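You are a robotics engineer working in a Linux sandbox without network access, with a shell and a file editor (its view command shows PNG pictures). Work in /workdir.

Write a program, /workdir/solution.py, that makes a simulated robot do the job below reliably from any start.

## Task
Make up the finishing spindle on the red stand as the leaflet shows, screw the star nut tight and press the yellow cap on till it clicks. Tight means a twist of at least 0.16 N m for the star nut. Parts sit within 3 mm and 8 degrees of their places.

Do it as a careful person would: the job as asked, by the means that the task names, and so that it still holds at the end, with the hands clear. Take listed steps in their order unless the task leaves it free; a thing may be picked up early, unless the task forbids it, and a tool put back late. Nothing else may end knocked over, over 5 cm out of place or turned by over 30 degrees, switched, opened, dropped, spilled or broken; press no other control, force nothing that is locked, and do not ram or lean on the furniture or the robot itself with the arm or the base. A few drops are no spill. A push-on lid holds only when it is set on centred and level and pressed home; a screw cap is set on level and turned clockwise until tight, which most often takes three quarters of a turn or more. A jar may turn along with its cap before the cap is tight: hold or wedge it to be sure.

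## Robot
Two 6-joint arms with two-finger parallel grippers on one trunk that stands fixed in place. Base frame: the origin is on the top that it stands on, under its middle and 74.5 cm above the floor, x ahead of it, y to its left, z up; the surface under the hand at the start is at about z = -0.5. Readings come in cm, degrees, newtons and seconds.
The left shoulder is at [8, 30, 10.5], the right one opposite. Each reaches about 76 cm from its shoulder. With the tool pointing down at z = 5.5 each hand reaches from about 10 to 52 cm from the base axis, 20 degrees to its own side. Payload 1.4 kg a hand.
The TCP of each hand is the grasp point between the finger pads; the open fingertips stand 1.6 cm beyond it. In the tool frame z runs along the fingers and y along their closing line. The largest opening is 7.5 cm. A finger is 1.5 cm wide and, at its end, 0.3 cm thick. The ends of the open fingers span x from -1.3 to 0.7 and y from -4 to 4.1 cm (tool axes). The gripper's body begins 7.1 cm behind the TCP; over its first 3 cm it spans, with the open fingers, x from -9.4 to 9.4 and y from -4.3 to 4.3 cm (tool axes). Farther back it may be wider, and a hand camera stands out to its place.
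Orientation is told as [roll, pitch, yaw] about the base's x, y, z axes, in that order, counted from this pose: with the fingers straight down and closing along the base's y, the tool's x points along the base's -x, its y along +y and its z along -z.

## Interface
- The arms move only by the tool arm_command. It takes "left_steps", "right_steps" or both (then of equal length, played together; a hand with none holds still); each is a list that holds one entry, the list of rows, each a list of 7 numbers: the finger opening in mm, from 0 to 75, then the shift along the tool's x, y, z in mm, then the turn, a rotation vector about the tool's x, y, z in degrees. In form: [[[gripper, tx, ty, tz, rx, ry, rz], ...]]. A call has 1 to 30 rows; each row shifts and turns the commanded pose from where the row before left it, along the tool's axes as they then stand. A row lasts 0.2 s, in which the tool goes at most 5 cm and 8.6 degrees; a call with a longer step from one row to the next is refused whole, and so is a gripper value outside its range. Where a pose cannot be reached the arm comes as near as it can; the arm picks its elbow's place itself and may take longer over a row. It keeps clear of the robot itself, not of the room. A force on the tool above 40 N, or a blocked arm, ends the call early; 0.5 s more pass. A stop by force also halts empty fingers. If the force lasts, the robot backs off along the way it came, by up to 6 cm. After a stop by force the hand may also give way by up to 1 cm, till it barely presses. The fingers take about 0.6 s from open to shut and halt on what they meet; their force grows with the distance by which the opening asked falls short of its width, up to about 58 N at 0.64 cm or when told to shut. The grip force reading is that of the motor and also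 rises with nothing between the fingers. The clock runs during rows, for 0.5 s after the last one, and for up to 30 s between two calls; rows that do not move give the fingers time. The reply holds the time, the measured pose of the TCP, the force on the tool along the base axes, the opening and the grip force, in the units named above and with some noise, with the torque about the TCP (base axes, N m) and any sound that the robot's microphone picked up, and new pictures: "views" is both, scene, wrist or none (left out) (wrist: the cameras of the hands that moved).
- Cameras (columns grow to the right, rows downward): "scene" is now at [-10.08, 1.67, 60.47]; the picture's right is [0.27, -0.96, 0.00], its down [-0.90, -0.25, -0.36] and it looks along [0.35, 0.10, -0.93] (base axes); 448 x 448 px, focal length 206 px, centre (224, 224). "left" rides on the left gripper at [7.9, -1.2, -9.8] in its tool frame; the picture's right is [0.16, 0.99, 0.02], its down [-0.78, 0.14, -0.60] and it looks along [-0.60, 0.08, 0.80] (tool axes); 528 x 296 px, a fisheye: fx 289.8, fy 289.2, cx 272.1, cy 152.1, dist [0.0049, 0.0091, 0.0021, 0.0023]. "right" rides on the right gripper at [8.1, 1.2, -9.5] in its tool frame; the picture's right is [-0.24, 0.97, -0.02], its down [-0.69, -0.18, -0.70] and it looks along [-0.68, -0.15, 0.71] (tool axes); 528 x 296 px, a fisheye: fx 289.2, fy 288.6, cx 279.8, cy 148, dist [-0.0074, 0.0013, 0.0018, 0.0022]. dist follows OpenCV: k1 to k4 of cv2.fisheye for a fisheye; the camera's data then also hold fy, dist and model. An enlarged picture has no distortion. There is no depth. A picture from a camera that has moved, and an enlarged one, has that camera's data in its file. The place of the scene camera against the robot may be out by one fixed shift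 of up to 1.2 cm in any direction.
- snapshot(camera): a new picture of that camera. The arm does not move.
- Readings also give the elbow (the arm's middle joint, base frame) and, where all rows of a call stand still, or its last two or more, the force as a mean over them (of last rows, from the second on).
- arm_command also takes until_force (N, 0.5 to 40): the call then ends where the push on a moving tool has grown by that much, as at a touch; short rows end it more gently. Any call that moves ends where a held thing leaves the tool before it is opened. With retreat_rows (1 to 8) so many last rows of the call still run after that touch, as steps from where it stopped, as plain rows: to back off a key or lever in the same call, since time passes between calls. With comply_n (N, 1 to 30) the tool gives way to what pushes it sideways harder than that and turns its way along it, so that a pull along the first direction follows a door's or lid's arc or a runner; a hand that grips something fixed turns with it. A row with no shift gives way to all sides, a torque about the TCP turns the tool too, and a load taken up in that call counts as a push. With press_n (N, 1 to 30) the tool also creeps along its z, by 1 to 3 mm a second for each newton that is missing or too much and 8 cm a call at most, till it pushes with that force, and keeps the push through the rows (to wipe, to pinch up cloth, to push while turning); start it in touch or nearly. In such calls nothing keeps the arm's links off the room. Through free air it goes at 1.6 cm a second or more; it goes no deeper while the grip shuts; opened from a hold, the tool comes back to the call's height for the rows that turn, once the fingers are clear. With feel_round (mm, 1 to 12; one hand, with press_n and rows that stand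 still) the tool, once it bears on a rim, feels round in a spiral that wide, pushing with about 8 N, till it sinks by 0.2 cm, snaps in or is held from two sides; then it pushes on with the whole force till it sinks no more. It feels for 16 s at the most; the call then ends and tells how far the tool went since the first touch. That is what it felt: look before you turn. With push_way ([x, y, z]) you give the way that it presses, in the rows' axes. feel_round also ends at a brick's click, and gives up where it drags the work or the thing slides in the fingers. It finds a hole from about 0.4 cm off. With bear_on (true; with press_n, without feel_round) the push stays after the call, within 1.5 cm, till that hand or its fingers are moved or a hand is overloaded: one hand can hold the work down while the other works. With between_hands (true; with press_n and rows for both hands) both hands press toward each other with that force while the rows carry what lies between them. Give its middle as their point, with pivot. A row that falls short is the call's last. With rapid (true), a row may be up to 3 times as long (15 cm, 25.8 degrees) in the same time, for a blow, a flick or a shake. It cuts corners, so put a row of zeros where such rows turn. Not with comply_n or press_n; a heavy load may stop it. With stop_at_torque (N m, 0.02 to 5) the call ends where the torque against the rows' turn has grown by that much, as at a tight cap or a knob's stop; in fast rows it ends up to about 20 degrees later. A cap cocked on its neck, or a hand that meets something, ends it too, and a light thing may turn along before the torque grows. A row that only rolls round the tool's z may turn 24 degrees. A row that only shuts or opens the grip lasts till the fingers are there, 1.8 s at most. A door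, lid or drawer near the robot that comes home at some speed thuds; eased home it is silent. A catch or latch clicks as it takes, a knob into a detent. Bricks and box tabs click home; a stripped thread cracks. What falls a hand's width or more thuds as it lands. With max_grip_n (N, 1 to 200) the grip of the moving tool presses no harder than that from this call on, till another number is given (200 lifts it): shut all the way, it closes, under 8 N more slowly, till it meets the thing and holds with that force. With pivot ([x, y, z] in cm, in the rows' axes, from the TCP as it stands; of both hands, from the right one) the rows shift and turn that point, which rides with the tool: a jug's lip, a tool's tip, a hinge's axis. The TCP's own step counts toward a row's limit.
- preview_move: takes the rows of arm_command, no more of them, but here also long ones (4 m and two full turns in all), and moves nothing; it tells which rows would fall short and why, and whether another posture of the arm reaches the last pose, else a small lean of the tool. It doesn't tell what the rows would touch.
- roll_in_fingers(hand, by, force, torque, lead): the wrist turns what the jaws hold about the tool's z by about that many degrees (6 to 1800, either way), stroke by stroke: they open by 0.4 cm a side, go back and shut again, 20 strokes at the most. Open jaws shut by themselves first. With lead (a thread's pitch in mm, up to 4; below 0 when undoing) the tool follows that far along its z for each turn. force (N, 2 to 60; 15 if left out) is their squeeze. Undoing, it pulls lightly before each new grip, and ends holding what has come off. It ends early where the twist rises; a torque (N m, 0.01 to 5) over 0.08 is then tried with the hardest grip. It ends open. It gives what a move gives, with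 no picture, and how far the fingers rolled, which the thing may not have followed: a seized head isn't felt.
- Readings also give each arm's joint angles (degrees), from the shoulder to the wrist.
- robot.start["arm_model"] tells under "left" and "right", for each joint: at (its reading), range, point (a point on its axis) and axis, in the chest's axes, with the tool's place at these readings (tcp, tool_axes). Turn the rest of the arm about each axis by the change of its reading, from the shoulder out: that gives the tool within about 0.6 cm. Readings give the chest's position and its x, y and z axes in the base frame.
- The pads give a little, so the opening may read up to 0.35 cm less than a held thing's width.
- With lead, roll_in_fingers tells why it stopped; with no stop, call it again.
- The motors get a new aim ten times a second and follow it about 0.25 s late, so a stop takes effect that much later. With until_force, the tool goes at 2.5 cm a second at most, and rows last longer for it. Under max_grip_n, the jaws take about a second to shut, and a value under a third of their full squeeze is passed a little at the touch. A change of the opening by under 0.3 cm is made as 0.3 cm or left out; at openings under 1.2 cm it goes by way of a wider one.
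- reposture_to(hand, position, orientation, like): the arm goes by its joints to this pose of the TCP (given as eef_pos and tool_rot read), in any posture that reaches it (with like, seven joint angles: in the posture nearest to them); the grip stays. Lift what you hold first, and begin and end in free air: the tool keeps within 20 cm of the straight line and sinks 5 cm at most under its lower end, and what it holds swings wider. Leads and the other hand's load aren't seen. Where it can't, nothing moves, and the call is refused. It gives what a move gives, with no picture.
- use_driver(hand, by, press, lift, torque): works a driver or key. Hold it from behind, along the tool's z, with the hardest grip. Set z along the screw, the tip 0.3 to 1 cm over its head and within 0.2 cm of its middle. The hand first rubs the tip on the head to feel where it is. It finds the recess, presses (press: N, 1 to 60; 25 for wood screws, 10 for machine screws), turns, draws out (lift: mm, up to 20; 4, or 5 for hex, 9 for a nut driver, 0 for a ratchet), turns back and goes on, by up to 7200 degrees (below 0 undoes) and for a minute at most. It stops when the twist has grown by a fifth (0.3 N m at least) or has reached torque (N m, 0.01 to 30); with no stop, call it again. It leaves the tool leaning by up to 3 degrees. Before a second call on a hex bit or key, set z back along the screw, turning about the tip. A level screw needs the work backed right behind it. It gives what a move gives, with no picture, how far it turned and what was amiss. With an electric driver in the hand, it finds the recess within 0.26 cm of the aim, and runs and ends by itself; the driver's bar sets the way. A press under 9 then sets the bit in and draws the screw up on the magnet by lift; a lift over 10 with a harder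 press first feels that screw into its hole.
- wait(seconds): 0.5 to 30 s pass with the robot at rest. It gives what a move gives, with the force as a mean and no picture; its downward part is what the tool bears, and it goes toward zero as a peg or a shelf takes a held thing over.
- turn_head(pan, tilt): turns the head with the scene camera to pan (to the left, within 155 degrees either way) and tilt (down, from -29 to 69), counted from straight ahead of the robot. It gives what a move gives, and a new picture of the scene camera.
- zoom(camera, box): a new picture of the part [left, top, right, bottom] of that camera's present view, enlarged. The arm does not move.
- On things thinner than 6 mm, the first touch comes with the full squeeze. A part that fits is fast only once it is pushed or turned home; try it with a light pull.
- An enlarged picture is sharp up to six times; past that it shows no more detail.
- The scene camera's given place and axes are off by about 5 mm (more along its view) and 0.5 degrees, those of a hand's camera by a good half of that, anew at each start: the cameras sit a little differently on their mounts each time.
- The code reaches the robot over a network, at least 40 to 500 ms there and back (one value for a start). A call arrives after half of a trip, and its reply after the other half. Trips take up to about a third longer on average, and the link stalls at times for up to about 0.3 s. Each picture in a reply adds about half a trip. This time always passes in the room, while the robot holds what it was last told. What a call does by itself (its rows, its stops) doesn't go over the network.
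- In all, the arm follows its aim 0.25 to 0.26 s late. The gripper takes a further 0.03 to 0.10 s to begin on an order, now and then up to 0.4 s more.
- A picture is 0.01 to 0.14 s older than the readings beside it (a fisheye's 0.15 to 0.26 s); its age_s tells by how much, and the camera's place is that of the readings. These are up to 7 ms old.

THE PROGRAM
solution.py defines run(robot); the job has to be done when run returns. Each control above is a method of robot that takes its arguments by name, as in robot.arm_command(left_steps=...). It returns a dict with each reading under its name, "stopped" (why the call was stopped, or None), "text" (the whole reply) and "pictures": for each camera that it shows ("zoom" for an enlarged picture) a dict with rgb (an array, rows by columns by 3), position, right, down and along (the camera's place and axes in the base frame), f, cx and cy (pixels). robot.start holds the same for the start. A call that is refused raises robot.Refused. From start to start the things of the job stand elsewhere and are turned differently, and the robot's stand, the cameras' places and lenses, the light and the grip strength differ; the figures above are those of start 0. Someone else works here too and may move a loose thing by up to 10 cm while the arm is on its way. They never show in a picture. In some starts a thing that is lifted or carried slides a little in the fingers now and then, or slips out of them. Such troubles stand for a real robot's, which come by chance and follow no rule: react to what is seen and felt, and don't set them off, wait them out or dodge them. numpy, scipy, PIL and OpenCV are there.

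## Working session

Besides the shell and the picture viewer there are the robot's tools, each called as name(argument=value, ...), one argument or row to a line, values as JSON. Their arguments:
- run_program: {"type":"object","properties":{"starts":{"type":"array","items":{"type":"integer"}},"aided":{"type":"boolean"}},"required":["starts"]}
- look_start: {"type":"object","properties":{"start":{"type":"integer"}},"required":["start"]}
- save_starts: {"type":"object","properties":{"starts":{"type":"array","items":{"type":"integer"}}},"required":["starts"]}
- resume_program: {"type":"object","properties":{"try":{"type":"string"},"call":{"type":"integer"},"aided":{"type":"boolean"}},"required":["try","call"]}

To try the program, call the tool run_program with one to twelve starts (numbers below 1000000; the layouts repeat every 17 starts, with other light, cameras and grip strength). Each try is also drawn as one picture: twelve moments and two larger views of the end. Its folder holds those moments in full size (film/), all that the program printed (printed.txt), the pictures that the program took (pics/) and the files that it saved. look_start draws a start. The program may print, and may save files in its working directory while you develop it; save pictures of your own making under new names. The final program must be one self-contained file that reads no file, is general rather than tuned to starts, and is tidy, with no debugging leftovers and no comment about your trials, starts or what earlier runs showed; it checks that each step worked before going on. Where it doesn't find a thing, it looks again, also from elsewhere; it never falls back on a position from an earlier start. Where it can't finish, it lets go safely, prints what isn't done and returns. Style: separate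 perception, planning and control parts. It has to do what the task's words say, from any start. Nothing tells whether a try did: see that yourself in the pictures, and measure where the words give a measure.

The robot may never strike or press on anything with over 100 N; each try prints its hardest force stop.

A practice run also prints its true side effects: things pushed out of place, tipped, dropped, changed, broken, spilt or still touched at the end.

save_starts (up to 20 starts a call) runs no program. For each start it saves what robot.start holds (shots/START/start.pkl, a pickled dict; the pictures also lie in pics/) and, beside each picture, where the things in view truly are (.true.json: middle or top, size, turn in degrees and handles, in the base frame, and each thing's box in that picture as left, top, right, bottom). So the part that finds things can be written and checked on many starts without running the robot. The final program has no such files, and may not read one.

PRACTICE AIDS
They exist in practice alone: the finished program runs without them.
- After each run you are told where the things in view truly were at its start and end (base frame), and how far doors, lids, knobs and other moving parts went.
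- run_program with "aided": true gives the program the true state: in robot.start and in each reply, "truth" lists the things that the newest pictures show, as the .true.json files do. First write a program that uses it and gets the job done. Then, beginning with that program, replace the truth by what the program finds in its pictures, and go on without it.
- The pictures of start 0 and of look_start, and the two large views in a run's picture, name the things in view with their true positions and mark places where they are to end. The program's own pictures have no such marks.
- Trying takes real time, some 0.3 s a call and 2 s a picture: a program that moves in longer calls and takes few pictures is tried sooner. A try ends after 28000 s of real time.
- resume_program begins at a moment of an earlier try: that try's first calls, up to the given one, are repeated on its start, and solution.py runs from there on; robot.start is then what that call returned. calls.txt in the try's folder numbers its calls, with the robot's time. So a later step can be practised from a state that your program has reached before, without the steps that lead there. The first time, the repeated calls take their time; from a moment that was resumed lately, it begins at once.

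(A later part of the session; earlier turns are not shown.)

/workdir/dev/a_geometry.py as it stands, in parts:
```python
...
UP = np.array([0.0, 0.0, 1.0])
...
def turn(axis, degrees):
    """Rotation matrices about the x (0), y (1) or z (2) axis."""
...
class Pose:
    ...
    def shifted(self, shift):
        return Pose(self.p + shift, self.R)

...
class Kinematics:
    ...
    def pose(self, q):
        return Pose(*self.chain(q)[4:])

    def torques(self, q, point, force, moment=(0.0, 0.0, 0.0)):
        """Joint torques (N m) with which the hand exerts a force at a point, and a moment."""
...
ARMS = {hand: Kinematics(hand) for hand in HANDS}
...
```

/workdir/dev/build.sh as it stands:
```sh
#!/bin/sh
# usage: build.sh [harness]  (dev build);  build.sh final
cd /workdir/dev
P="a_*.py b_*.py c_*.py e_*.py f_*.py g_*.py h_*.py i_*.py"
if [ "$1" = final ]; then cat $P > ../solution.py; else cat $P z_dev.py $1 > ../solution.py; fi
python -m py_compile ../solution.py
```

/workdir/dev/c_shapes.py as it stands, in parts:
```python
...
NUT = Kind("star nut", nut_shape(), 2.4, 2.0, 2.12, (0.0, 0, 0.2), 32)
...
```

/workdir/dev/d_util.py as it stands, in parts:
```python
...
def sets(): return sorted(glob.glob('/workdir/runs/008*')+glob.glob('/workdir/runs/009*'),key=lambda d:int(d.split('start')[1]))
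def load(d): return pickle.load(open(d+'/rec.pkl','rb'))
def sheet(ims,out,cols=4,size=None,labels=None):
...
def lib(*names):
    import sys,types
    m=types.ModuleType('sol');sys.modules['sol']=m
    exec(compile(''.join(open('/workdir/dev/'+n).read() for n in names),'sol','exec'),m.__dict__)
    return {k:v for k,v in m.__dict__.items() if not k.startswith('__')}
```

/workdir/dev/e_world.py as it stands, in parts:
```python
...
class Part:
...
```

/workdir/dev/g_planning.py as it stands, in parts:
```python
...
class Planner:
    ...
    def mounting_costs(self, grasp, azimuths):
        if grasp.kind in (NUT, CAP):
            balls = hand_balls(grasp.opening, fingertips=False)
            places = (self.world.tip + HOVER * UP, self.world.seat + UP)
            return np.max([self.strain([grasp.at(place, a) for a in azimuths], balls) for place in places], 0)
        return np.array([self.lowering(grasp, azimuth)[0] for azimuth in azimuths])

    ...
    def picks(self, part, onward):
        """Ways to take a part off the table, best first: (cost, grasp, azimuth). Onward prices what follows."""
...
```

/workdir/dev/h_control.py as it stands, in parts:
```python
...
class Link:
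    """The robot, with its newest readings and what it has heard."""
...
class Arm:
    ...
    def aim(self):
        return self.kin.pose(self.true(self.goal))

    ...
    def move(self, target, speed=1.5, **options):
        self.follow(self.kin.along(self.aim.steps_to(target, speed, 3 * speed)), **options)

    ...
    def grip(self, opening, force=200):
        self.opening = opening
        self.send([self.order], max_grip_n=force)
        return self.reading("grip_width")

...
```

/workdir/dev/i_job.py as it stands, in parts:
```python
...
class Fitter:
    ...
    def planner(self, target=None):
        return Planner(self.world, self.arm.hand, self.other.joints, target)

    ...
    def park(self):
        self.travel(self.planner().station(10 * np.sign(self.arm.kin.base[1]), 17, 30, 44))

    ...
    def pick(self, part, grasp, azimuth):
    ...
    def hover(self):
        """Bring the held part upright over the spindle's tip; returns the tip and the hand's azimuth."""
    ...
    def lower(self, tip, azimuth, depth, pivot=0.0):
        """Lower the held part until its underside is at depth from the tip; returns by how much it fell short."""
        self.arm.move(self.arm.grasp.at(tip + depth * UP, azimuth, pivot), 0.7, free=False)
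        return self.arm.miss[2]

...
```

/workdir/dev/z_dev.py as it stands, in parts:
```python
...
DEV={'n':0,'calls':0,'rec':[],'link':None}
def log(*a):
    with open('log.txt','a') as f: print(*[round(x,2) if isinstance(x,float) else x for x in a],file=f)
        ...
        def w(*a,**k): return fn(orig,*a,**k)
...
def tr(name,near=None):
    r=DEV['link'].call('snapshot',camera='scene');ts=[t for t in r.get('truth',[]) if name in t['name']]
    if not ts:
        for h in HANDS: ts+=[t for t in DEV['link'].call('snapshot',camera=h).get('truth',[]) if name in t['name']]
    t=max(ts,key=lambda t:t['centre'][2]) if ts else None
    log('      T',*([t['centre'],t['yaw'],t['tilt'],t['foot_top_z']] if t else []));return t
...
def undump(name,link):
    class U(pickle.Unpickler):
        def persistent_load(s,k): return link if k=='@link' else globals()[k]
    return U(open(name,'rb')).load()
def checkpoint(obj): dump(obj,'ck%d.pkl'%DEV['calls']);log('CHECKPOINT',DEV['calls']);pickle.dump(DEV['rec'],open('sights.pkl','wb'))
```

```bash
cd /workdir/dev; python - <<'EOF'
import pickle,numpy as np
from d_util import *
globals().update(lib('a_geometry.py'))
np.set_printoptions(precision=2,suppress=True,linewidth=200,floatmode='fixed',sign=' ')
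q0,R=pickle.load(open('../runs/019_start6/ramp.pkl','rb'));sg=np.array([1,1,-1,1,1,1]);print(q0,R[0][4])
k=ARMS['left'];p0=k.pose(q0).p
for t,c,o,m,j,f,mo in R[:50:1]: print('%5.2f'%(o-q0)[0],np.delete(j-R[0][4],2),'tcp',k.pose(m).p-p0,'cmd',k.pose(o).p-p0,np.array(f))
EOF
```

```text
[-66.85  30.07  32.60  82.03  -0.26  -0.37] [ 66.80  30.00   0.00  32.80  81.90  90.10   0.50]
 0.00 [ 0.00  0.00  0.00  0.00  0.00  0.00] tcp [-0.01  0.01  0.01] cmd [ 0.00  0.00  0.00] [-0.90  1.00 -1.20]
 0.12 [ 0.00 -0.10  0.10  0.00  0.00  0.00] tcp [ 0.03  0.03  0.01] cmd [ 0.06  0.03 -0.05] [ 0.70 -2.40  1.80]
 0.24 [-0.10 -0.10  0.20 -0.10  0.00 -0.10] tcp [ 0.06  0.06  0.01] cmd [ 0.13  0.05 -0.10] [ 2.80 -5.60  6.60]
 0.36 [-0.20  0.00 -0.10  0.10  0.00 -0.10] tcp [ 0.10  0.06  0.00] cmd [ 0.19  0.08 -0.15] [-2.50  5.40 -5.10]
 0.48 [-0.20 -0.10  0.10  0.00  0.00 -0.10] tcp [ 0.11  0.07  0.00] cmd [ 0.25  0.10 -0.20] [-0.40 -1.10 -0.30]
 0.60 [-0.20  0.00  0.00  0.00  0.00 -0.10] tcp [ 0.14  0.08 -0.02] cmd [ 0.31  0.13 -0.25] [-2.50  0.90 -1.80]
 0.72 [-0.20 -0.10  0.10  0.00 -0.10 -0.10] tcp [ 0.13  0.08 -0.02] cmd [ 0.38  0.16 -0.30] [-2.60  0.50 -1.80]
 0.84 [-0.40  0.00  0.00  0.00 -0.10 -0.10] tcp [ 0.21  0.11 -0.03] cmd [ 0.44  0.18 -0.34] [-3.50  3.70 -4.00]
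 0.96 [-0.40  0.00  0.00  0.00 -0.10 -0.10] tcp [ 0.21  0.11 -0.03] cmd [ 0.50  0.21 -0.39] [-2.20  3.10 -4.90]
 1.08 [-0.50  0.10 -0.60  0.40 -0.10 -0.20] tcp [ 0.31  0.16  0.12] cmd [ 0.56  0.24 -0.44] [ -5.80   9.80 -10.70]
 1.20 [-0.50  0.10 -0.50  0.30 -0.10 -0.30] tcp [ 0.36  0.20  0.12] cmd [ 0.62  0.26 -0.49] [-4.10  6.80 -7.80]
 1.32 [-0.90  0.00 -0.40  0.30 -0.30 -0.70] tcp [ 0.57  0.30  0.13] cmd [ 0.69  0.29 -0.54] [-3.60  3.20 -2.50]
 1.44 [-0.90  0.00 -0.40  0.30 -0.40 -0.90] tcp [ 0.59  0.31  0.13] cmd [ 0.75  0.32 -0.59] [-3.40  3.90 -3.00]
 1.56 [-1.00  0.00 -0.30  0.20 -0.50 -1.00] tcp [ 0.66  0.34  0.13] cmd [ 0.81  0.34 -0.64] [-1.70  0.70  0.00]
 1.68 [-1.20  0.00 -0.30  0.20 -0.50 -1.10] tcp [ 0.72  0.37  0.12] cmd [ 0.87  0.37 -0.69] [-1.30  0.70  1.10]
 1.80 [-1.30  1.10 -1.60  1.20 -0.50 -1.10] tcp [ 0.81  0.35 -0.21] cmd [ 0.93  0.40 -0.74] [ -6.70   8.30 -11.10]
 1.92 [-1.50  0.90 -1.40  1.10 -0.60 -1.10] tcp [ 0.94  0.44 -0.22] cmd [ 0.99  0.43 -0.78] [-3.50  3.00 -3.50]
 2.04 [-1.50  1.00 -1.50  1.20 -0.60 -1.30] tcp [ 0.95  0.44 -0.22] cmd [ 1.06  0.46 -0.83] [-6.20  8.70 -9.60]
 2.16 [-1.50  0.90 -1.30  1.10 -0.60 -1.30] tcp [ 0.94  0.45 -0.22] cmd [ 1.12  0.49 -0.88] [-3.50  2.80 -2.50]
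 2.28 [-1.90  1.00 -1.30  1.10 -1.20 -1.60] tcp [ 1.08  0.48 -0.23] cmd [ 1.18  0.51 -0.93] [-3.30  4.70 -4.80]
 2.40 [-1.90  1.00 -1.30  1.10 -1.20 -1.60] tcp [ 1.07  0.48 -0.23] cmd [ 1.24  0.54 -0.98] [-4.60  4.60 -5.00]
 2.52 [-2.00  1.10 -1.30  1.10 -1.40 -1.80] tcp [ 1.20  0.51 -0.33] cmd [ 1.30  0.57 -1.03] [-3.40  4.30 -3.60]
 0.00 [-0.60  1.00 -1.00  1.10 -1.10 -1.20] tcp [ 0.18  0.09 -0.49] cmd [ 0.00  0.00  0.00] [ 0.40 -0.50  0.00]
-0.12 [-0.50  0.90  0.20  0.70 -0.90 -1.00] tcp [ 0.17  0.12 -0.92] cmd [-0.06 -0.03  0.05] [ 5.50 -6.50  7.30]
-0.24 [-0.40  0.90  0.10  0.70 -0.90 -0.90] tcp [ 0.05  0.05 -0.91] cmd [-0.13 -0.05  0.10] [ 2.00 -3.10  2.90]
-0.36 [-0.30  1.10 -0.10  0.90 -0.80 -0.80] tcp [ 0.05  0.03 -0.90] cmd [-0.19 -0.08  0.15] [-0.60  5.20 -6.00]
-0.48 [ 0.00  1.00  0.00  0.80 -0.40 -0.50] tcp [-0.08  0.00 -0.91] cmd [-0.25 -0.10  0.20] [ 1.30  0.20 -2.90]
-0.60 [ 0.00  1.20 -1.20  1.00 -0.30 -0.40] tcp [-0.06 -0.13 -0.45] cmd [-0.31 -0.12  0.25] [-0.50  4.90 -6.80]
-0.72 [ 0.10  1.00 -1.30  0.80 -0.20 -0.30] tcp [-0.09 -0.18 -0.26] cmd [-0.38 -0.15  0.30] [ 4.00 -6.00  5.20]
-0.84 [ 0.30  0.80  0.30  0.50 -0.10 -0.20] tcp [-0.25 -0.12 -0.85] cmd [-0.44 -0.17  0.35] [ 4.40 -7.50  6.40]
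-0.96 [ 0.30  0.80  0.30  0.50 -0.10 -0.20] tcp [-0.25 -0.12 -0.85] cmd [-0.50 -0.20  0.40] [ 4.20 -5.80  4.30]
-1.08 [ 0.50  0.80  0.40  0.50  0.10 -0.10] tcp [-0.35 -0.17 -0.86] cmd [-0.57 -0.22  0.45] [ 4.60 -8.30  7.20]
-1.20 [ 0.70  0.70  0.50  0.10  0.50  0.10] tcp [-0.36 -0.29 -0.74] cmd [-0.63 -0.24  0.50] [ 5.90 -9.70  8.90]
-1.32 [ 0.90  0.70  0.40  0.10  0.60  0.30] tcp [-0.46 -0.34 -0.76] cmd [-0.69 -0.27  0.54] [ 4.20 -5.90  3.90]
-1.44 [ 0.90  0.60  0.40  0.10  0.70  0.50] tcp [-0.46 -0.33 -0.73] cmd [-0.76 -0.29  0.59] [ 5.30 -9.40  8.80]
-1.56 [ 1.20  0.80  0.20  0.20  0.80  0.60] tcp [-0.62 -0.42 -0.73] cmd [-0.82 -0.31  0.64] [ 2.70 -1.90 -0.70]
-1.68 [ 1.20  0.80  0.20  0.20  0.80  0.60] tcp [-0.62 -0.42 -0.73] cmd [-0.89 -0.34  0.69] [ 2.40 -1.10 -1.80]
-1.80 [ 1.20  0.80  0.10  0.20  0.80  0.60] tcp [-0.61 -0.42 -0.72] cmd [-0.95 -0.36  0.74] [ 0.90  3.50 -5.00]
-1.92 [ 1.50 -0.20  1.20 -0.80  1.30  1.00] tcp [-0.80 -0.47 -0.34] cmd [-1.01 -0.38  0.79] [  5.80 -10.10   9.20]
-2.04 [ 1.50 -0.20  1.20 -0.80  1.30  1.00] tcp [-0.80 -0.47 -0.34] cmd [-1.08 -0.40  0.84] [ 3.70 -7.40  8.20]
-2.16 [ 1.60 -0.10  1.10 -0.70  1.40  1.10] tcp [-0.85 -0.50 -0.34] cmd [-1.14 -0.43  0.89] [ 3.40 -4.10  2.30]
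-2.28 [ 1.70  0.00  0.90 -0.60  1.40  1.10] tcp [-0.89 -0.53 -0.33] cmd [-1.20 -0.45  0.94] [ 1.70  2.60 -2.30]
-2.40 [ 2.00 -0.10  1.10 -0.70  1.70  1.50] tcp [-1.09 -0.59 -0.34] cmd [-1.27 -0.47  0.99] [ 4.40 -6.60  5.40]
-2.52 [ 2.10 -0.10  1.00 -0.70  1.80  1.60] tcp [-1.10 -0.59 -0.33] cmd [-1.33 -0.49  1.04] [ 3.40 -2.90  0.00]
-2.52 [ 2.10 -0.10  1.00 -0.70  1.80  1.60] tcp [-1.10 -0.59 -0.33] cmd [-1.33 -0.49  1.04] [ 3.10 -2.60  1.20]
-2.52 [ 2.10 -0.10  1.00 -0.70  1.80  1.60] tcp [-1.10 -0.59 -0.33] cmd [-1.33 -0.49  1.04] [ 2.50 -3.00  1.60]
-2.52 [ 2.10 -0.10  1.00 -0.70  1.80  1.60] tcp [-1.10 -0.60 -0.33] cmd [-1.33 -0.49  1.04] [ 3.10 -2.90  1.30]
-2.60 [ 2.10 -0.10  1.00 -0.70  1.80  1.60] tcp [-1.10 -0.60 -0.33] cmd [-1.37 -0.51  1.08] [ 3.40 -3.30  1.00]
-2.72 [ 2.20 -0.40  1.30 -1.10  1.80  1.60] tcp [-1.15 -0.66 -0.18] cmd [-1.44 -0.53  1.13] [ 4.90 -8.30  7.50]
-2.84 [ 2.40 -0.60  1.40 -1.20  2.00  1.90] tcp [-1.26 -0.68 -0.06] cmd [-1.50 -0.55  1.18] [ 4.10 -7.70  5.90]
```

```bash
cd /workdir/dev; python - <<'EOF'
import pickle,numpy as np
from d_util import *
globals().update(lib('a_geometry.py'))
np.set_printoptions(precision=2,suppress=True,linewidth=200,floatmode='fixed',sign=' ')
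q0,R=pickle.load(open('../runs/019_start6/ramp.pkl','rb'));sg=np.array([1,1,-1,1,1,1])
k=ARMS['left'];p0=k.pose(q0).p;kp=np.radians([80,80,80,10,10,10])
for t,c,o,m,j,f,mo in R:
    q=np.array([-j[0],j[1],j[3],j[4],90-j[5],-j[6]])
    tau=-k.torques(q,k.pose(q).p,np.array(f),np.array(mo));tg=q+tau/kp
    print(t[:4],'%5.2f'%(o-q0)[0],'lag',tau/kp,'tgt-order',tg-o,'cart',k.pose(tg).p-k.pose(o).p)
EOF
```

```text
ramp  0.00 lag [ 0.13 -0.21 -0.31 -2.35 -0.42  0.18] tgt-order [ 0.18 -0.28 -0.11 -2.47 -0.26  0.05] cart [ 0.55 -0.71  0.74]
ramp  0.12 lag [ 0.10  0.21  0.44  3.93 -0.38  0.07] tgt-order [ 0.04 -0.08  0.86  3.69 -0.33 -0.18] cart [-0.52  1.48 -0.97]
ramp  0.24 lag [-0.12  1.21  1.61 11.56  0.47 -0.09] tgt-order [-0.21  0.80  2.24 11.10  0.39 -0.36] cart [-2.07  4.07 -3.04]
ramp  0.36 lag [  0.01  -0.76  -1.25 -10.11  -0.19   0.41] tgt-order [ -0.10  -1.19  -0.80 -10.50  -0.39   0.02] cart [ 1.43 -3.20  3.64]
ramp  0.48 lag [ 0.22 -0.17 -0.00  1.10 -0.82  0.59] tgt-order [-0.01 -0.82  0.77  0.49 -1.14  0.08] cart [ 0.10  0.60  0.13]
ramp  0.60 lag [ 0.55 -0.30 -0.43 -3.18 -1.66  0.99] tgt-order [ 0.21 -0.97  0.37 -3.91 -2.10  0.36] cart [ 1.20 -0.73  1.29]
ramp  0.72 lag [ 0.61 -0.34 -0.41 -2.75 -1.66  1.09] tgt-order [ 0.14 -1.23  0.60 -3.60 -2.11  0.34] cart [ 1.07 -0.55  1.29]
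ramp  0.84 lag [ 0.44 -0.57 -0.97 -7.96 -1.06  1.07] tgt-order [ 0.06 -1.48  0.06 -8.93 -1.64  0.20] cart [ 1.65 -2.37  2.96]
ramp  0.96 lag [ 0.17 -0.98 -1.13 -7.21 -0.21  0.58] tgt-order [-0.34 -2.01  0.03 -8.30 -0.91 -0.41] cart [ 0.95 -2.24  3.24]
ramp  1.08 lag [  0.37  -1.71  -2.55 -19.62  -0.99   0.81] tgt-order [ -0.16  -2.76  -1.87 -20.43  -1.81  -0.20] cart [ 2.81 -5.35  8.40]
ramp  1.20 lag [  0.25  -1.31  -1.86 -13.91  -0.63   0.71] tgt-order [ -0.39  -2.48  -0.96 -14.94  -1.57  -0.32] cart [ 1.96 -4.09  5.92]
ramp  1.32 lag [ 0.50 -0.17 -0.65 -6.69 -1.21  1.29] tgt-order [ 0.14 -1.56  0.46 -7.84 -2.07  0.54] cart [ 1.69 -1.89  2.52]
ramp  1.44 lag [ 0.39 -0.24 -0.76 -7.57 -0.93  0.94] tgt-order [-0.10 -1.74  0.47 -8.84 -1.81  0.27] cart [ 1.55 -2.28  2.88]
ramp  1.56 lag [ 0.32  0.18 -0.04 -1.58 -0.60  0.73] tgt-order [-0.19 -1.45  1.42 -3.06 -1.49  0.04] cart [ 0.52 -0.44  0.91]
ramp  1.68 lag [ 0.19  0.51  0.21 -0.62 -0.22  0.76] tgt-order [-0.24 -1.24  1.79 -2.22 -1.24  0.05] cart [ 0.29 -0.22  0.40]
ramp  1.80 lag [  0.77  -2.02  -2.61 -18.75  -2.02   1.19] tgt-order [  0.32  -2.79  -2.21 -19.47  -3.16   0.36] cart [ 3.56 -4.75  8.25]
ramp  1.92 lag [ 0.52 -0.50 -0.84 -6.93 -1.28  1.09] tgt-order [ 0.15 -1.59 -0.12 -7.88 -2.44  0.14] cart [ 1.81 -1.89  2.84]
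ramp  2.04 lag [  0.54  -1.51  -2.27 -17.83  -1.40   1.24] tgt-order [  0.05  -2.62  -1.54 -18.80  -2.68   0.37] cart [ 3.21 -4.83  7.44]
ramp  2.16 lag [ 0.55 -0.25 -0.66 -6.36 -1.15  0.90] tgt-order [-0.06 -1.58  0.40 -7.55 -2.55 -0.09] cart [ 1.62 -1.83  2.46]
ramp  2.28 lag [ 0.21 -0.69 -1.14 -9.31 -0.33  1.03] tgt-order [ -0.12  -2.04   0.03 -10.61  -1.25   0.22] cart [ 1.67 -2.87  3.74]
ramp  2.40 lag [  0.62  -0.71  -1.22 -10.14  -1.52   1.09] tgt-order [  0.18  -2.18   0.08 -11.57  -2.56   0.16] cart [ 2.36 -2.85  4.06]
ramp  2.52 lag [ 0.30 -0.39 -0.90 -8.37 -0.37  0.82] tgt-order [-0.17 -1.88  0.51 -9.92 -1.33 -0.03] cart [ 1.57 -2.69  3.15]
ramp  0.00 lag [ 0.05 -0.09  0.01  0.63 -0.59 -0.50] tgt-order [ 0.70  0.84 -0.80  1.60  0.67  0.57] cart [ 0.24  0.43 -0.49]
ramp -0.12 lag [-0.67  1.17  1.78 13.72  1.45 -1.16] tgt-order [ 0.00  2.12  2.06 14.41  2.63 -0.17] cart [-2.91  4.86 -4.06]
ramp -0.24 lag [-0.11  0.41  0.72  5.91  0.06 -0.64] tgt-order [ 0.58  1.48  0.77  6.72  1.36  0.37] cart [-0.86  2.19 -2.45]
ramp -0.36 lag [-0.39 -1.25 -1.47 -9.78  0.98 -0.94] tgt-order [ 0.33  0.14 -1.74 -8.65  2.30  0.08] cart [ 0.94 -3.24  2.70]
ramp -0.48 lag [-0.31 -0.98 -0.64 -1.60  0.71 -0.87] tgt-order [ 0.22  0.44 -0.92 -0.45  1.75 -0.02] cart [-0.16 -0.49  0.24]
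ramp -0.60 lag [-0.38 -1.52 -1.62 -9.96  0.75 -0.75] tgt-order [ 0.27  0.21 -3.22 -8.48  1.81  0.12] cart [ 1.02 -3.22  3.47]
ramp -0.72 lag [-0.32  0.68  1.32 11.65  0.50 -0.84] tgt-order [ 0.35  2.33 -0.51 13.04  1.58  0.05] cart [-1.93  4.14 -3.13]
ramp -0.84 lag [-0.28  0.84  1.62 13.88  0.45 -0.67] tgt-order [  0.31   2.41   1.28  15.09   1.55   0.23] cart [-2.35  5.16 -4.07]
ramp -0.96 lag [-0.42  0.38  1.10 10.49  0.87 -0.92] tgt-order [  0.30   2.07   0.64  11.83   2.10   0.11] cart [-1.97  3.80 -3.37]
ramp -1.08 lag [-0.21  1.00  1.84 15.40  0.29 -0.94] tgt-order [  0.42   2.81   1.35  16.85   1.43   0.10] cart [-2.49  5.81 -4.46]
ramp -1.20 lag [-0.44  1.30  2.26 18.57  1.05 -1.03] tgt-order [ 0.11  3.13  1.76 19.74  1.91 -0.07] cart [-3.27  6.80 -4.90]
ramp -1.32 lag [-0.41  0.26  1.03 10.49  0.79 -0.98] tgt-order [ 0.07  2.22  0.31 11.78  1.67 -0.09] cart [-1.96  3.69 -3.35]
ramp -1.44 lag [-0.32  1.29  2.18 17.65  0.62 -0.81] tgt-order [ 0.28  3.26  1.34 19.06  1.52 -0.00] cart [-2.88  6.53 -4.85]
ramp -1.56 lag [-0.47 -0.59 -0.07  2.75  1.17 -1.06] tgt-order [-0.06  1.70 -1.24  4.39  2.09 -0.23] cart [-1.01  0.75 -1.38]
ramp -1.68 lag [-0.46 -0.82 -0.33  1.11  0.89 -1.01] tgt-order [ 0.07  1.59 -1.62  2.87  1.93 -0.06] cart [-0.64  0.24 -0.87]
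ramp -1.80 lag [-0.58 -1.20 -1.19 -6.69  1.38 -1.16] tgt-order [ 0.07  1.33 -2.69 -4.82  2.54 -0.09] cart [ 0.24 -2.51  1.46]
ramp -1.92 lag [-0.38  1.33  2.36 19.38  1.16 -1.30] tgt-order [ 0.10  2.98  1.83 20.37  1.94 -0.51] cart [-3.33  7.08 -4.96]
ramp -2.04 lag [-0.13  1.41  1.99 14.53  0.18 -0.54] tgt-order [  0.46   3.18   1.35  15.64   1.08   0.37] cart [-2.01  5.29 -4.77]
ramp -2.16 lag [-0.42 -0.01  0.60  6.94  0.76 -0.82] tgt-order [ 0.20  1.98 -0.27  8.28  1.68  0.11] cart [-1.26  2.36 -2.62]
ramp -2.28 lag [-0.71 -0.51 -0.58 -3.78  1.74 -1.17] tgt-order [-0.08  1.71 -1.77 -2.23  2.78 -0.12] cart [-0.28 -1.75  0.10]
ramp -2.40 lag [-0.43  0.63  1.39 12.30  0.99 -0.90] tgt-order [ 0.02  2.86  0.28 13.87  1.85 -0.13] cart [-2.20  4.31 -4.05]
ramp -2.52 lag [-0.56 -0.55  0.10  4.44  1.36 -1.12] tgt-order [-0.09  1.81 -1.23  6.14  2.24 -0.33] cart [-1.30  1.34 -1.77]
wait -2.52 lag [-0.52 -0.13  0.34  4.65  1.25 -1.04] tgt-order [-0.04  2.22 -0.99  6.35  2.13 -0.25] cart [-1.23  1.36 -2.21]
wait -2.52 lag [-0.28 -0.02  0.43  5.14  0.54 -0.89] tgt-order [ 0.19  2.33 -0.89  6.83  1.42 -0.10] cart [-0.92  1.66 -2.40]
wait -2.52 lag [-0.47 -0.14  0.36  4.99  1.05 -1.08] tgt-order [ 0.01  2.21 -0.96  6.69  1.94 -0.29] cart [-1.19  1.52 -2.26]
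ramp -2.60 lag [-0.52 -0.29  0.33  5.50  1.26 -1.03] tgt-order [ 0.03  2.15 -1.08  7.28  2.23 -0.16] cart [-1.33  1.73 -2.25]
ramp -2.72 lag [-0.39  1.03  1.89 15.70  1.07 -0.97] tgt-order [  0.19   3.28   0.67  17.19   2.15   0.01] cart [-2.61  5.58 -4.73]
ramp -2.84 lag [-0.23  0.68  1.56 14.02  0.40 -0.64] tgt-order [  0.26   2.85   0.31  15.53   1.40   0.17] cart [-2.11  5.07 -4.22]
ramp -2.96 lag [-0.42 -0.59 -0.19  1.39  0.70 -0.74] tgt-order [ 0.09  1.80 -1.75  3.12  1.72  0.09] cart [-0.56  0.28 -1.01]
ramp -3.08 lag [-0.40  0.30  0.88  8.37  1.04 -0.87] tgt-order [ 0.14  2.71 -0.90 10.22  2.08 -0.02] cart [-1.55  2.76 -3.13]
ramp -3.20 lag [-0.29  0.05  0.66  7.36  0.69 -0.72] tgt-order [ 0.36  2.68 -1.24  9.33  1.85  0.25] cart [-1.17  2.47 -2.85]
ramp -3.32 lag [-0.27 -0.30 -0.03  1.34  0.51 -0.80] tgt-order [ 0.20  2.45 -2.16  3.54  1.49 -0.11] cart [-0.40  0.25 -1.36]
step  2.50 lag [ -0.24  -1.08  -1.75 -14.31   1.01   0.45] tgt-order [ -0.49  -2.35  -0.85 -15.84  -0.33  -0.68] cart [ 1.81 -4.64  5.87]
step -2.50 lag [-0.16  1.25  2.18 17.61  0.27 -0.69] tgt-order [-0.21  2.68  1.67 18.78  1.43  0.28] cart [-3.01  6.49 -4.77]
step  2.50 lag [-0.05 -0.52 -0.90 -7.44  0.55  0.56] tgt-order [-0.40 -2.19  0.60 -9.57 -0.89 -0.47] cart [ 1.15 -2.63  3.27]
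step -2.50 lag [ 0.17  1.01  2.28 20.47 -0.79 -0.15] tgt-order [  0.33   3.15   0.98  22.14   0.58   0.92] cart [-2.84  7.85 -4.86]
step  2.50 lag [  0.11  -1.33  -2.08 -16.94   0.14   0.63] tgt-order [ -0.04  -2.40  -1.78 -17.97  -1.20  -0.30] cart [ 2.69 -4.95  7.09]
step -2.50 lag [ 0.32  0.73  1.45 12.37 -1.26 -0.24] tgt-order [ 0.37  2.86  0.04 14.24 -0.09  0.83] cart [-1.41  4.74 -3.98]
slow  2.50 lag [  0.31  -0.73  -1.55 -14.30  -0.29   0.74] tgt-order [ -0.24  -1.50  -1.35 -15.23  -1.22   0.00] cart [ 2.35 -4.55  5.29]
slow -2.50 lag [-0.46  1.32  2.43 20.38  1.09 -1.05] tgt-order [ 0.20  3.75  0.72 21.95  2.25 -0.08] cart [-3.35  7.37 -5.14]
slow  2.50 lag [  0.22  -1.08  -1.55 -12.10  -0.21   0.82] tgt-order [ -0.43  -1.45  -1.95 -12.72  -1.65  -0.21] cart [ 1.96 -3.86  4.92]
slow -2.50 lag [-0.45  1.52  2.48 19.51  1.01 -0.83] tgt-order [-0.00  3.35  1.68 20.48  2.17  0.34] cart [-3.28  7.00 -5.22]
dith  0.00 lag [  0.04  -1.01  -1.49 -11.55   0.04   0.13] tgt-order [ -0.11  -1.08  -2.20 -11.78  -0.30  -0.20] cart [ 1.55 -3.68  4.74]
dith  0.20 lag [ 0.13  0.39  0.44  2.74 -0.34  0.07] tgt-order [-0.02  0.52 -0.17  3.11 -0.58 -0.26] cart [-0.29  1.02 -0.82]
dith  0.40 lag [ 0.06  0.86  1.10  7.78 -0.27 -0.06] tgt-order [-0.09  1.39  0.29  8.46 -0.51 -0.39] cart [-1.17  2.81 -2.33]
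dith  0.20 lag [-0.05  0.94  1.25  9.26  0.13 -0.02] tgt-order [-0.10  1.77 -0.65 10.13  0.09 -0.05] cart [-1.48  3.18 -2.36]
dith  0.00 lag [-0.09  1.07  1.15  7.20  0.22  0.15] tgt-order [-0.04  2.10 -1.06  8.27  0.38  0.22] cart [-1.13  2.34 -2.22]
dith  0.00 lag [ 0.05 -0.61 -0.57 -3.02 -0.23 -0.16] tgt-order [-0.09  0.82 -2.08 -2.25 -0.37 -0.09] cart [ 0.53 -1.18  0.89]
dith  0.20 lag [-0.04  0.14  0.28  2.53  0.05  0.07] tgt-order [-0.08  1.57 -1.43  3.50  0.01  0.14] cart [-0.36  0.69 -1.02]
dith  0.40 lag [-0.12 -0.32 -0.43 -3.27  0.36 -0.15] tgt-order [-0.07  1.01 -2.54 -2.39  0.42 -0.08] cart [ 0.41 -1.40  1.01]
dith  0.20 lag [-0.13  0.85  1.17  8.86  0.45 -0.21] tgt-order [-0.07  2.38 -0.23 10.04  0.51 -0.14] cart [-1.53  3.01 -2.95]
dith  0.00 lag [-0.03 -0.67 -0.77 -5.13  0.02  0.20] tgt-order [ 0.02  0.86 -2.17 -4.16  0.18  0.27] cart [ 0.78 -1.86  1.31]
```

```bash
cd /workdir/dev
cat > x3.py <<'EOF'
def run(robot):
    link=Link(robot);DEV['link']=link;DEV['calls']=307
    F=undump('/workdir/runs/018_start6/ck307.pkl',link);w=F[0].world;f=F[0];a=f.arm;k=NUT
    try:
        for n in ('flange','mop'): tr(n)
        a.grasp=None;a.grip(6);a.move(a.aim.shifted(8*UP));f.park()
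        t=tr('nut');p=Part(NUT,Pose(np.array(t['centre'][:2]+[w.table]),turn(2,t['yaw'])));w.loose.append(p)
        c,g,az=f.planner(p).picks(p,f.planner(p).mounting)[0]
        f.pick(p,g,az)
        tip,az=f.hover();tr('nut');checkpoint((F,tip,az));g=a.grasp;DEV['F']=True
        azs=np.arange(-120,121,10);log(tip,az,[(d,round(c,1)) for d,c in zip(azs.tolist(),f.planner().mounting_costs(g,az+azs).tolist())])
        for d in (.3,0,-.3,-.6,-1,-1.5):
            f.lower(tip,az,d);tr('nut')
        checkpoint((F,tip,az))
        for d in (-20,-40,-60):
            f.lower(tip,az+d,-1.5);tr('nut')
        checkpoint((F,tip,az))
    except Exception: log(traceback.format_exc())
EOF
./build.sh x3.py
```

```text
(no output)
```

resume_program(
  try="018_start6",
  call=307,
  aided=true,
)

```text
start 6: the program ran to its end; ended at 527 s after 26 calls; force stops 0; side effects: spindle nut is still touched; picture: runs/020_start6/film.png
truly, at the start (base frame, cm): spindle flange middle [21.7, -0.1, -0.4], turned 127.0 degrees; scouring drum middle [11.0, 15.1, 1.1], turned -63.0 degrees; short spacer middle [32.7, 30.9, -0.1], turned -92.0 degrees; bristle wheel middle [43.6, -54.9, 1.1], turned 56.0 degrees; long spacer middle [30.1, 12.2, 0.3], turned 30.0 degrees; calico mop middle [48.4, -33.1, 1.1], turned 177.0 degrees; spindle flange middle [37.7, -13.8, -0.4], turned 129.0 degrees; star nut middle [29.7, 21.7, 0.2], turned 102.0 degrees; thread cap middle [42.6, -19.9, 0.2], turned -67.0 degrees; spindle leaflet middle [56.1, -4.6, 11.5], turned -91.0 degrees; sandal footbed middle [21.0, 62.7, 2.0], turned -16.0 degrees; burnishing wax tin middle [68.2, -61.1, 2.0], turned -153.0 degrees; sole cement tin middle [79.3, 48.4, 4.6], turned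 80.0 degrees
truly, at the end (base frame, cm): scouring drum middle [24.6, -11.6, 4.9], turned -86.0 degrees; bristle wheel middle [24.6, -11.6, 10.0], turned 155.0 degrees; long spacer middle [24.5, -11.6, 13.0], turned 10.0 degrees; calico mop middle [47.7, -33.1, 1.1], turned 179.0 degrees; spindle flange middle [24.6, -11.6, 14.5], turned 143.0 degrees; star nut middle [24.6, -11.5, 25.5], turned 54.0 degrees; thread cap middle [42.6, -19.9, 0.2], turned -67.0 degrees; spindle leaflet middle [56.1, -4.6, 11.5], turned -91.0 degrees
```

```bash
cd /workdir; cat runs/020_start6/log.txt | grep -v "cal \[" | cut -c1-250
```

```text
      T [24.6, -11.6, 14.5] 143.0 0 [14.1, 14.9]
      T [47.7, -33.1, 1.1] 179.0 0 [-0.8, 3.0]
  l grip #310 t493 [28.73 21.25  4.46] miss [-0.08  0.17 -0.12] g 5.96 lag [-0.33 -0.1  -0.05 -0.24  0.11 -0.04] 000000
  l move #311 t495 [28.9  21.18 12.56] miss [ 0.09  0.1  -0.01] g 5.96 lag [-0.14 -0.03 -1.4   1.33  0.13  0.32] 00-+00
  l swing #313 t499 [22.46 33.03 30.26] miss [-0.28  0.08  0.27] g 5.96 lag [-0.2  -0.01 -1.29  1.33  0.44  0.32] +--+++
      T [29.5, 21.6, 0.2] 101.0 0 [-0.8, 1.2]
  l swing #316 t504 [26.83 22.51  8.32] miss [ 0.   -0.01  0.11] g 5.96 lag [-0.4   0.81  0.65 -1.2  -1.08 -0.7 ] -++---
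    sight 1 #317 off [-0.46 -0.47 -0.08] lean [ 0.13 -0.29] yaw 100.3 (-0.7) sup 0.78
  l move #318 t507 [28.66 21.28  3.45] miss [ 0.09 -0.02 -0.1 ] g 5.96 lag [-0.39 -1.05  1.22 -1.41 -1.01 -0.73] --+---
    sight 2 #319 off [ 0.11 -0.11  0.03] lean [ 0.17 -0.23] yaw 100.2 (-0.1) sup 0.80
  l move #320 t508 [28.55 21.18  2.06] miss [-0.15  0.01 -0.23] g 5.96 lag [-0.13  0.42  1.09 -1.45 -0.78 -0.68] -++---
  l settle #325 t514 [28.65 21.15  2.26] miss [-0.04 -0.02 -0.04] g 5.96 lag [ 0.36  0.55 -1.54  1.41  0.71 -0.59] ++-++-
  l move #326 t515 [28.65 21.1   1.7 ] miss [-0.04 -0.07  0.11] g 5.96 lag [ 0.57  0.87  0.87 -1.23  0.79 -0.33] +++-+0
  l grip #327 t516 [28.67 21.14  1.65] miss [-0.02 -0.03  0.06] g 4.05 lag [ 0.37  0.68  0.89 -1.17  0.64 -0.41] +++-+0
  l move #328 t518 [28.55 21.24  4.5 ] miss [-0.14  0.07 -0.09] g 4.05 lag [ 0.24 -0.74 -1.51  0.97  0.59 -0.53] +--++0
    sight 3 #329 off [ 0.12 -0.03 -0.1 ] lean [ 0.63 -0.47] yaw -20.1 (-0.4) sup 0.64
    held tilt 38.3 twist -0.4 tip [-0.12 -0.01  0.3 ] roll -0.3
  l swing #332 t527 [ 23.81 -11.13  27.03] miss [0.04 0.18 0.37] g 4.05 lag [-0.3   1.21 -1.8   1.18  0.58  0.09] 0+-++0
    sight 4 #333 off [ 0.   -0.01 -0.01] lean [ 0.85 -0.58] yaw 3.1 (-0.9) sup 0.20
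Traceback (most recent call last):
  File "solution.py", line 1318, in run
    tip,az=f.hover();tr('nut');checkpoint((F,tip,az));g=a.grasp;DEV['F']=True
           ~~~~~~~^^
  File "solution.py", line 1213, in hover
    tip = self.see_spindle(1.0).p
          ~~~~~~~~~~~~~~~~^^^^^
  File "solution.py", line 1144, in see_spindle
    raise Trouble("the hand's camera does not make out the spindle")
<run_path>.Trouble: the hand's camera does not make out the spindle
```

```bash
cd /workdir/dev; sed -n '/^def run/,$p' ../runs/008_start0/solution.py | head -50; python - <<'EOF'
from d_util import *
ims=[];L=[]
for d in sets()[:16]:
    r=load(d)['rec'];ims.append([x for x in r if x['tag']=='head'][0]['pic']['rgb']);L.append(d.split('start')[1])
sheet(ims,'m.png',4,448,L)
r=load(sets()[0]);print([(x['tag'],x['pic']['rgb'].shape[:2]) for x in r['rec']]);print(r['truth'] if isinstance(r['truth'],list) else r['truth'].keys())
EOF
```

```text
def run(robot):
    b=B(robot);t0=time.time();tr=robot.start['truth'];z0=tr[0]['foot_top_z'][0]
    b.keep('start',robot.start['pictures']['scene'])
    leaf=[t for t in tr if t['name']=='spindle leaflet'][0]
    b.zoom(leaf['centre'],60,'leaf0')
    def tiles(tag):
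        for y in (42,0,-42):
            for x in (48,5):
                b.zoom([x,y,0],52,tag)
    tiles('tile0')
    for h in HANDS:
        if h=='right' and leaf['centre'][0]<45: continue
        y=b.kin[h].base[1]
        b.go(h,Pose(np.array([34,y,22.]),hand_axes(0,25)))
        b.go(h,Pose(np.array([24,y,30.]),hand_axes(0,45)));b.show(h,'park')
    tiles('tile1')
    b.head(0,62)
    b.zoom(leaf['centre'],50,'leaf1')
    for t in sorted(tr,key=lambda t:t['centre'][1]):
        if t['name'] in('spindle flange','scouring drum','short spacer','long spacer','star nut','thread cap','calico mop','bristle wheel'):
            b.zoom(t['centre'],t['size'][0]+5,t['name'])
    b.head(0,62)
    im=b.scene.rgb.astype(float);red=(im[...,0]>1.9*im[...,1])&(im[...,0]>1.5*im[...,2])&(im[...,0]>50)
    lab,n=ndimage.label(red);best=None
    for i in range(1,n+1):
        v,u=np.nonzero(lab==i);P=b.scene.on_level(np.array([u.mean(),v.mean()]),0.5)
        if 10<P[0]<45 and abs(P[1])<35 and (best is None or len(u)>best[0]):best=(len(u),P)
    P=best[1];log('stand',P)
    b.zoom(P+UP*9,28,'stand');b.zoom(P,17,'base');b.zoom(P+UP*16,12,'tip')
    b.save();log(time.time()-t0)
[('start', (448, 448)), ('leaf0', (448, 448)), ('tile0', (448, 448)), ('tile0', (448, 448)), ('tile0', (448, 448)), ('tile0', (448, 448)), ('head', (448, 448)), ('tile0', (448, 448)), ('tile0', (448, 448)), ('head', (448, 448)), ('tile1', (448, 448)), ('tile1', (448, 448)), ('tile1', (448, 448)), ('head', (448, 448)), ('tile1', (448, 448)), ('tile1', (448, 448)), ('tile1', (448, 448)), ('head', (448, 448)), ('leaf1', (448, 448)), ('calico mop', (448, 448)), ('star nut', (448, 448)), ('spindle flange', (448, 448)), ('thread cap', (448, 448)), ('short spacer', (448, 448)), ('scouring drum', (448, 448)), ('bristle wheel',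 (448, 448)), ('long spacer', (448, 448)), ('spindle flange', (448, 448)), ('head', (448, 448)), ('stand', (448, 448)), ('base', (448, 448)), ('tip', (448, 448))]
[{'name': 'spindle flange', 'centre': [44.7, 37.1, -0.1], 'size': [4.9, 4.7, 0.8], 'yaw': 48.0, 'tilt': 0, 'foot_top_z': [-0.5, 0.3]}, {'name': 'scouring drum', 'centre': [-1.9, 17.0, 1.3], 'size': [9.4, 9.4, 3.6], 'yaw': 95.0, 'tilt': 0, 'foot_top_z': [-0.5, 3.1]}, {'name': 'short spacer', 'centre': [8.1, 14.9, 0.2], 'size': [3.2, 3.1, 1.3], 'yaw': -50.0, 'tilt': 0, 'foot_top_z': [-0.5, 0.8]}, {'name': 'bristle wheel', 'centre': [69.5, 25.7, 1.3], 'size': [11.3, 11.3, 3.6], 'yaw': -54.0, 'tilt': 0, 'foot_top_z': [-0.5, 3.1]}, {'name': 'long spacer', 'centre': [29.1, 31.2, 0.6], 'size': [3.2, 3.1, 2.1], 'yaw': 152.0, 'tilt': 0, 'foot_top_z': [-0.5, 1.6]}, {'name': 'calico mop', 'centre': [-12.7, -1.2, 1.3], 'size': [10.6, 10.6, 3.6], 'yaw': -101.0, 'tilt': 0, 'foot_top_z': [-0.5, 3.1]}, {'name': 'spindle flange', 'centre': [41.5, 2.8, -0.1], 'size': [4.9, 4.7, 0.8], 'yaw': -140.0, 'tilt': 0, 'foot_top_z': [-0.5, 0.3]}, {'name': 'star nut', 'centre': [32.1, 2.6, 0.5], 'size': [4.5, 3.9, 1.9], 'yaw': -118.0, 'tilt': 0, 'foot_top_z': [-0.5, 1.4]}, {'name': 'thread cap', 'centre': [21.7, 3.6, 0.5], 'size': [2.1, 2.1, 1.9], 'yaw': -61.0, 'tilt': 0, 'foot_top_z': [-0.5, 1.4]}, {'name': 'spindle leaflet', 'centre': [40.5, -13.8, 13.4], 'size': [43.9, 20.1, 27.7], 'yaw': -170.0, 'tilt': 0, 'foot_top_z': [-0.5, 27.2]}, {'name': 'valet box leaflet', 'centre': [37.9, -49.1, 13.4], 'size': [43.9, 20.1, 27.7], 'yaw': 16.0, 'tilt': 0, 'foot_top_z': [-0.5, 27.2]}]
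```

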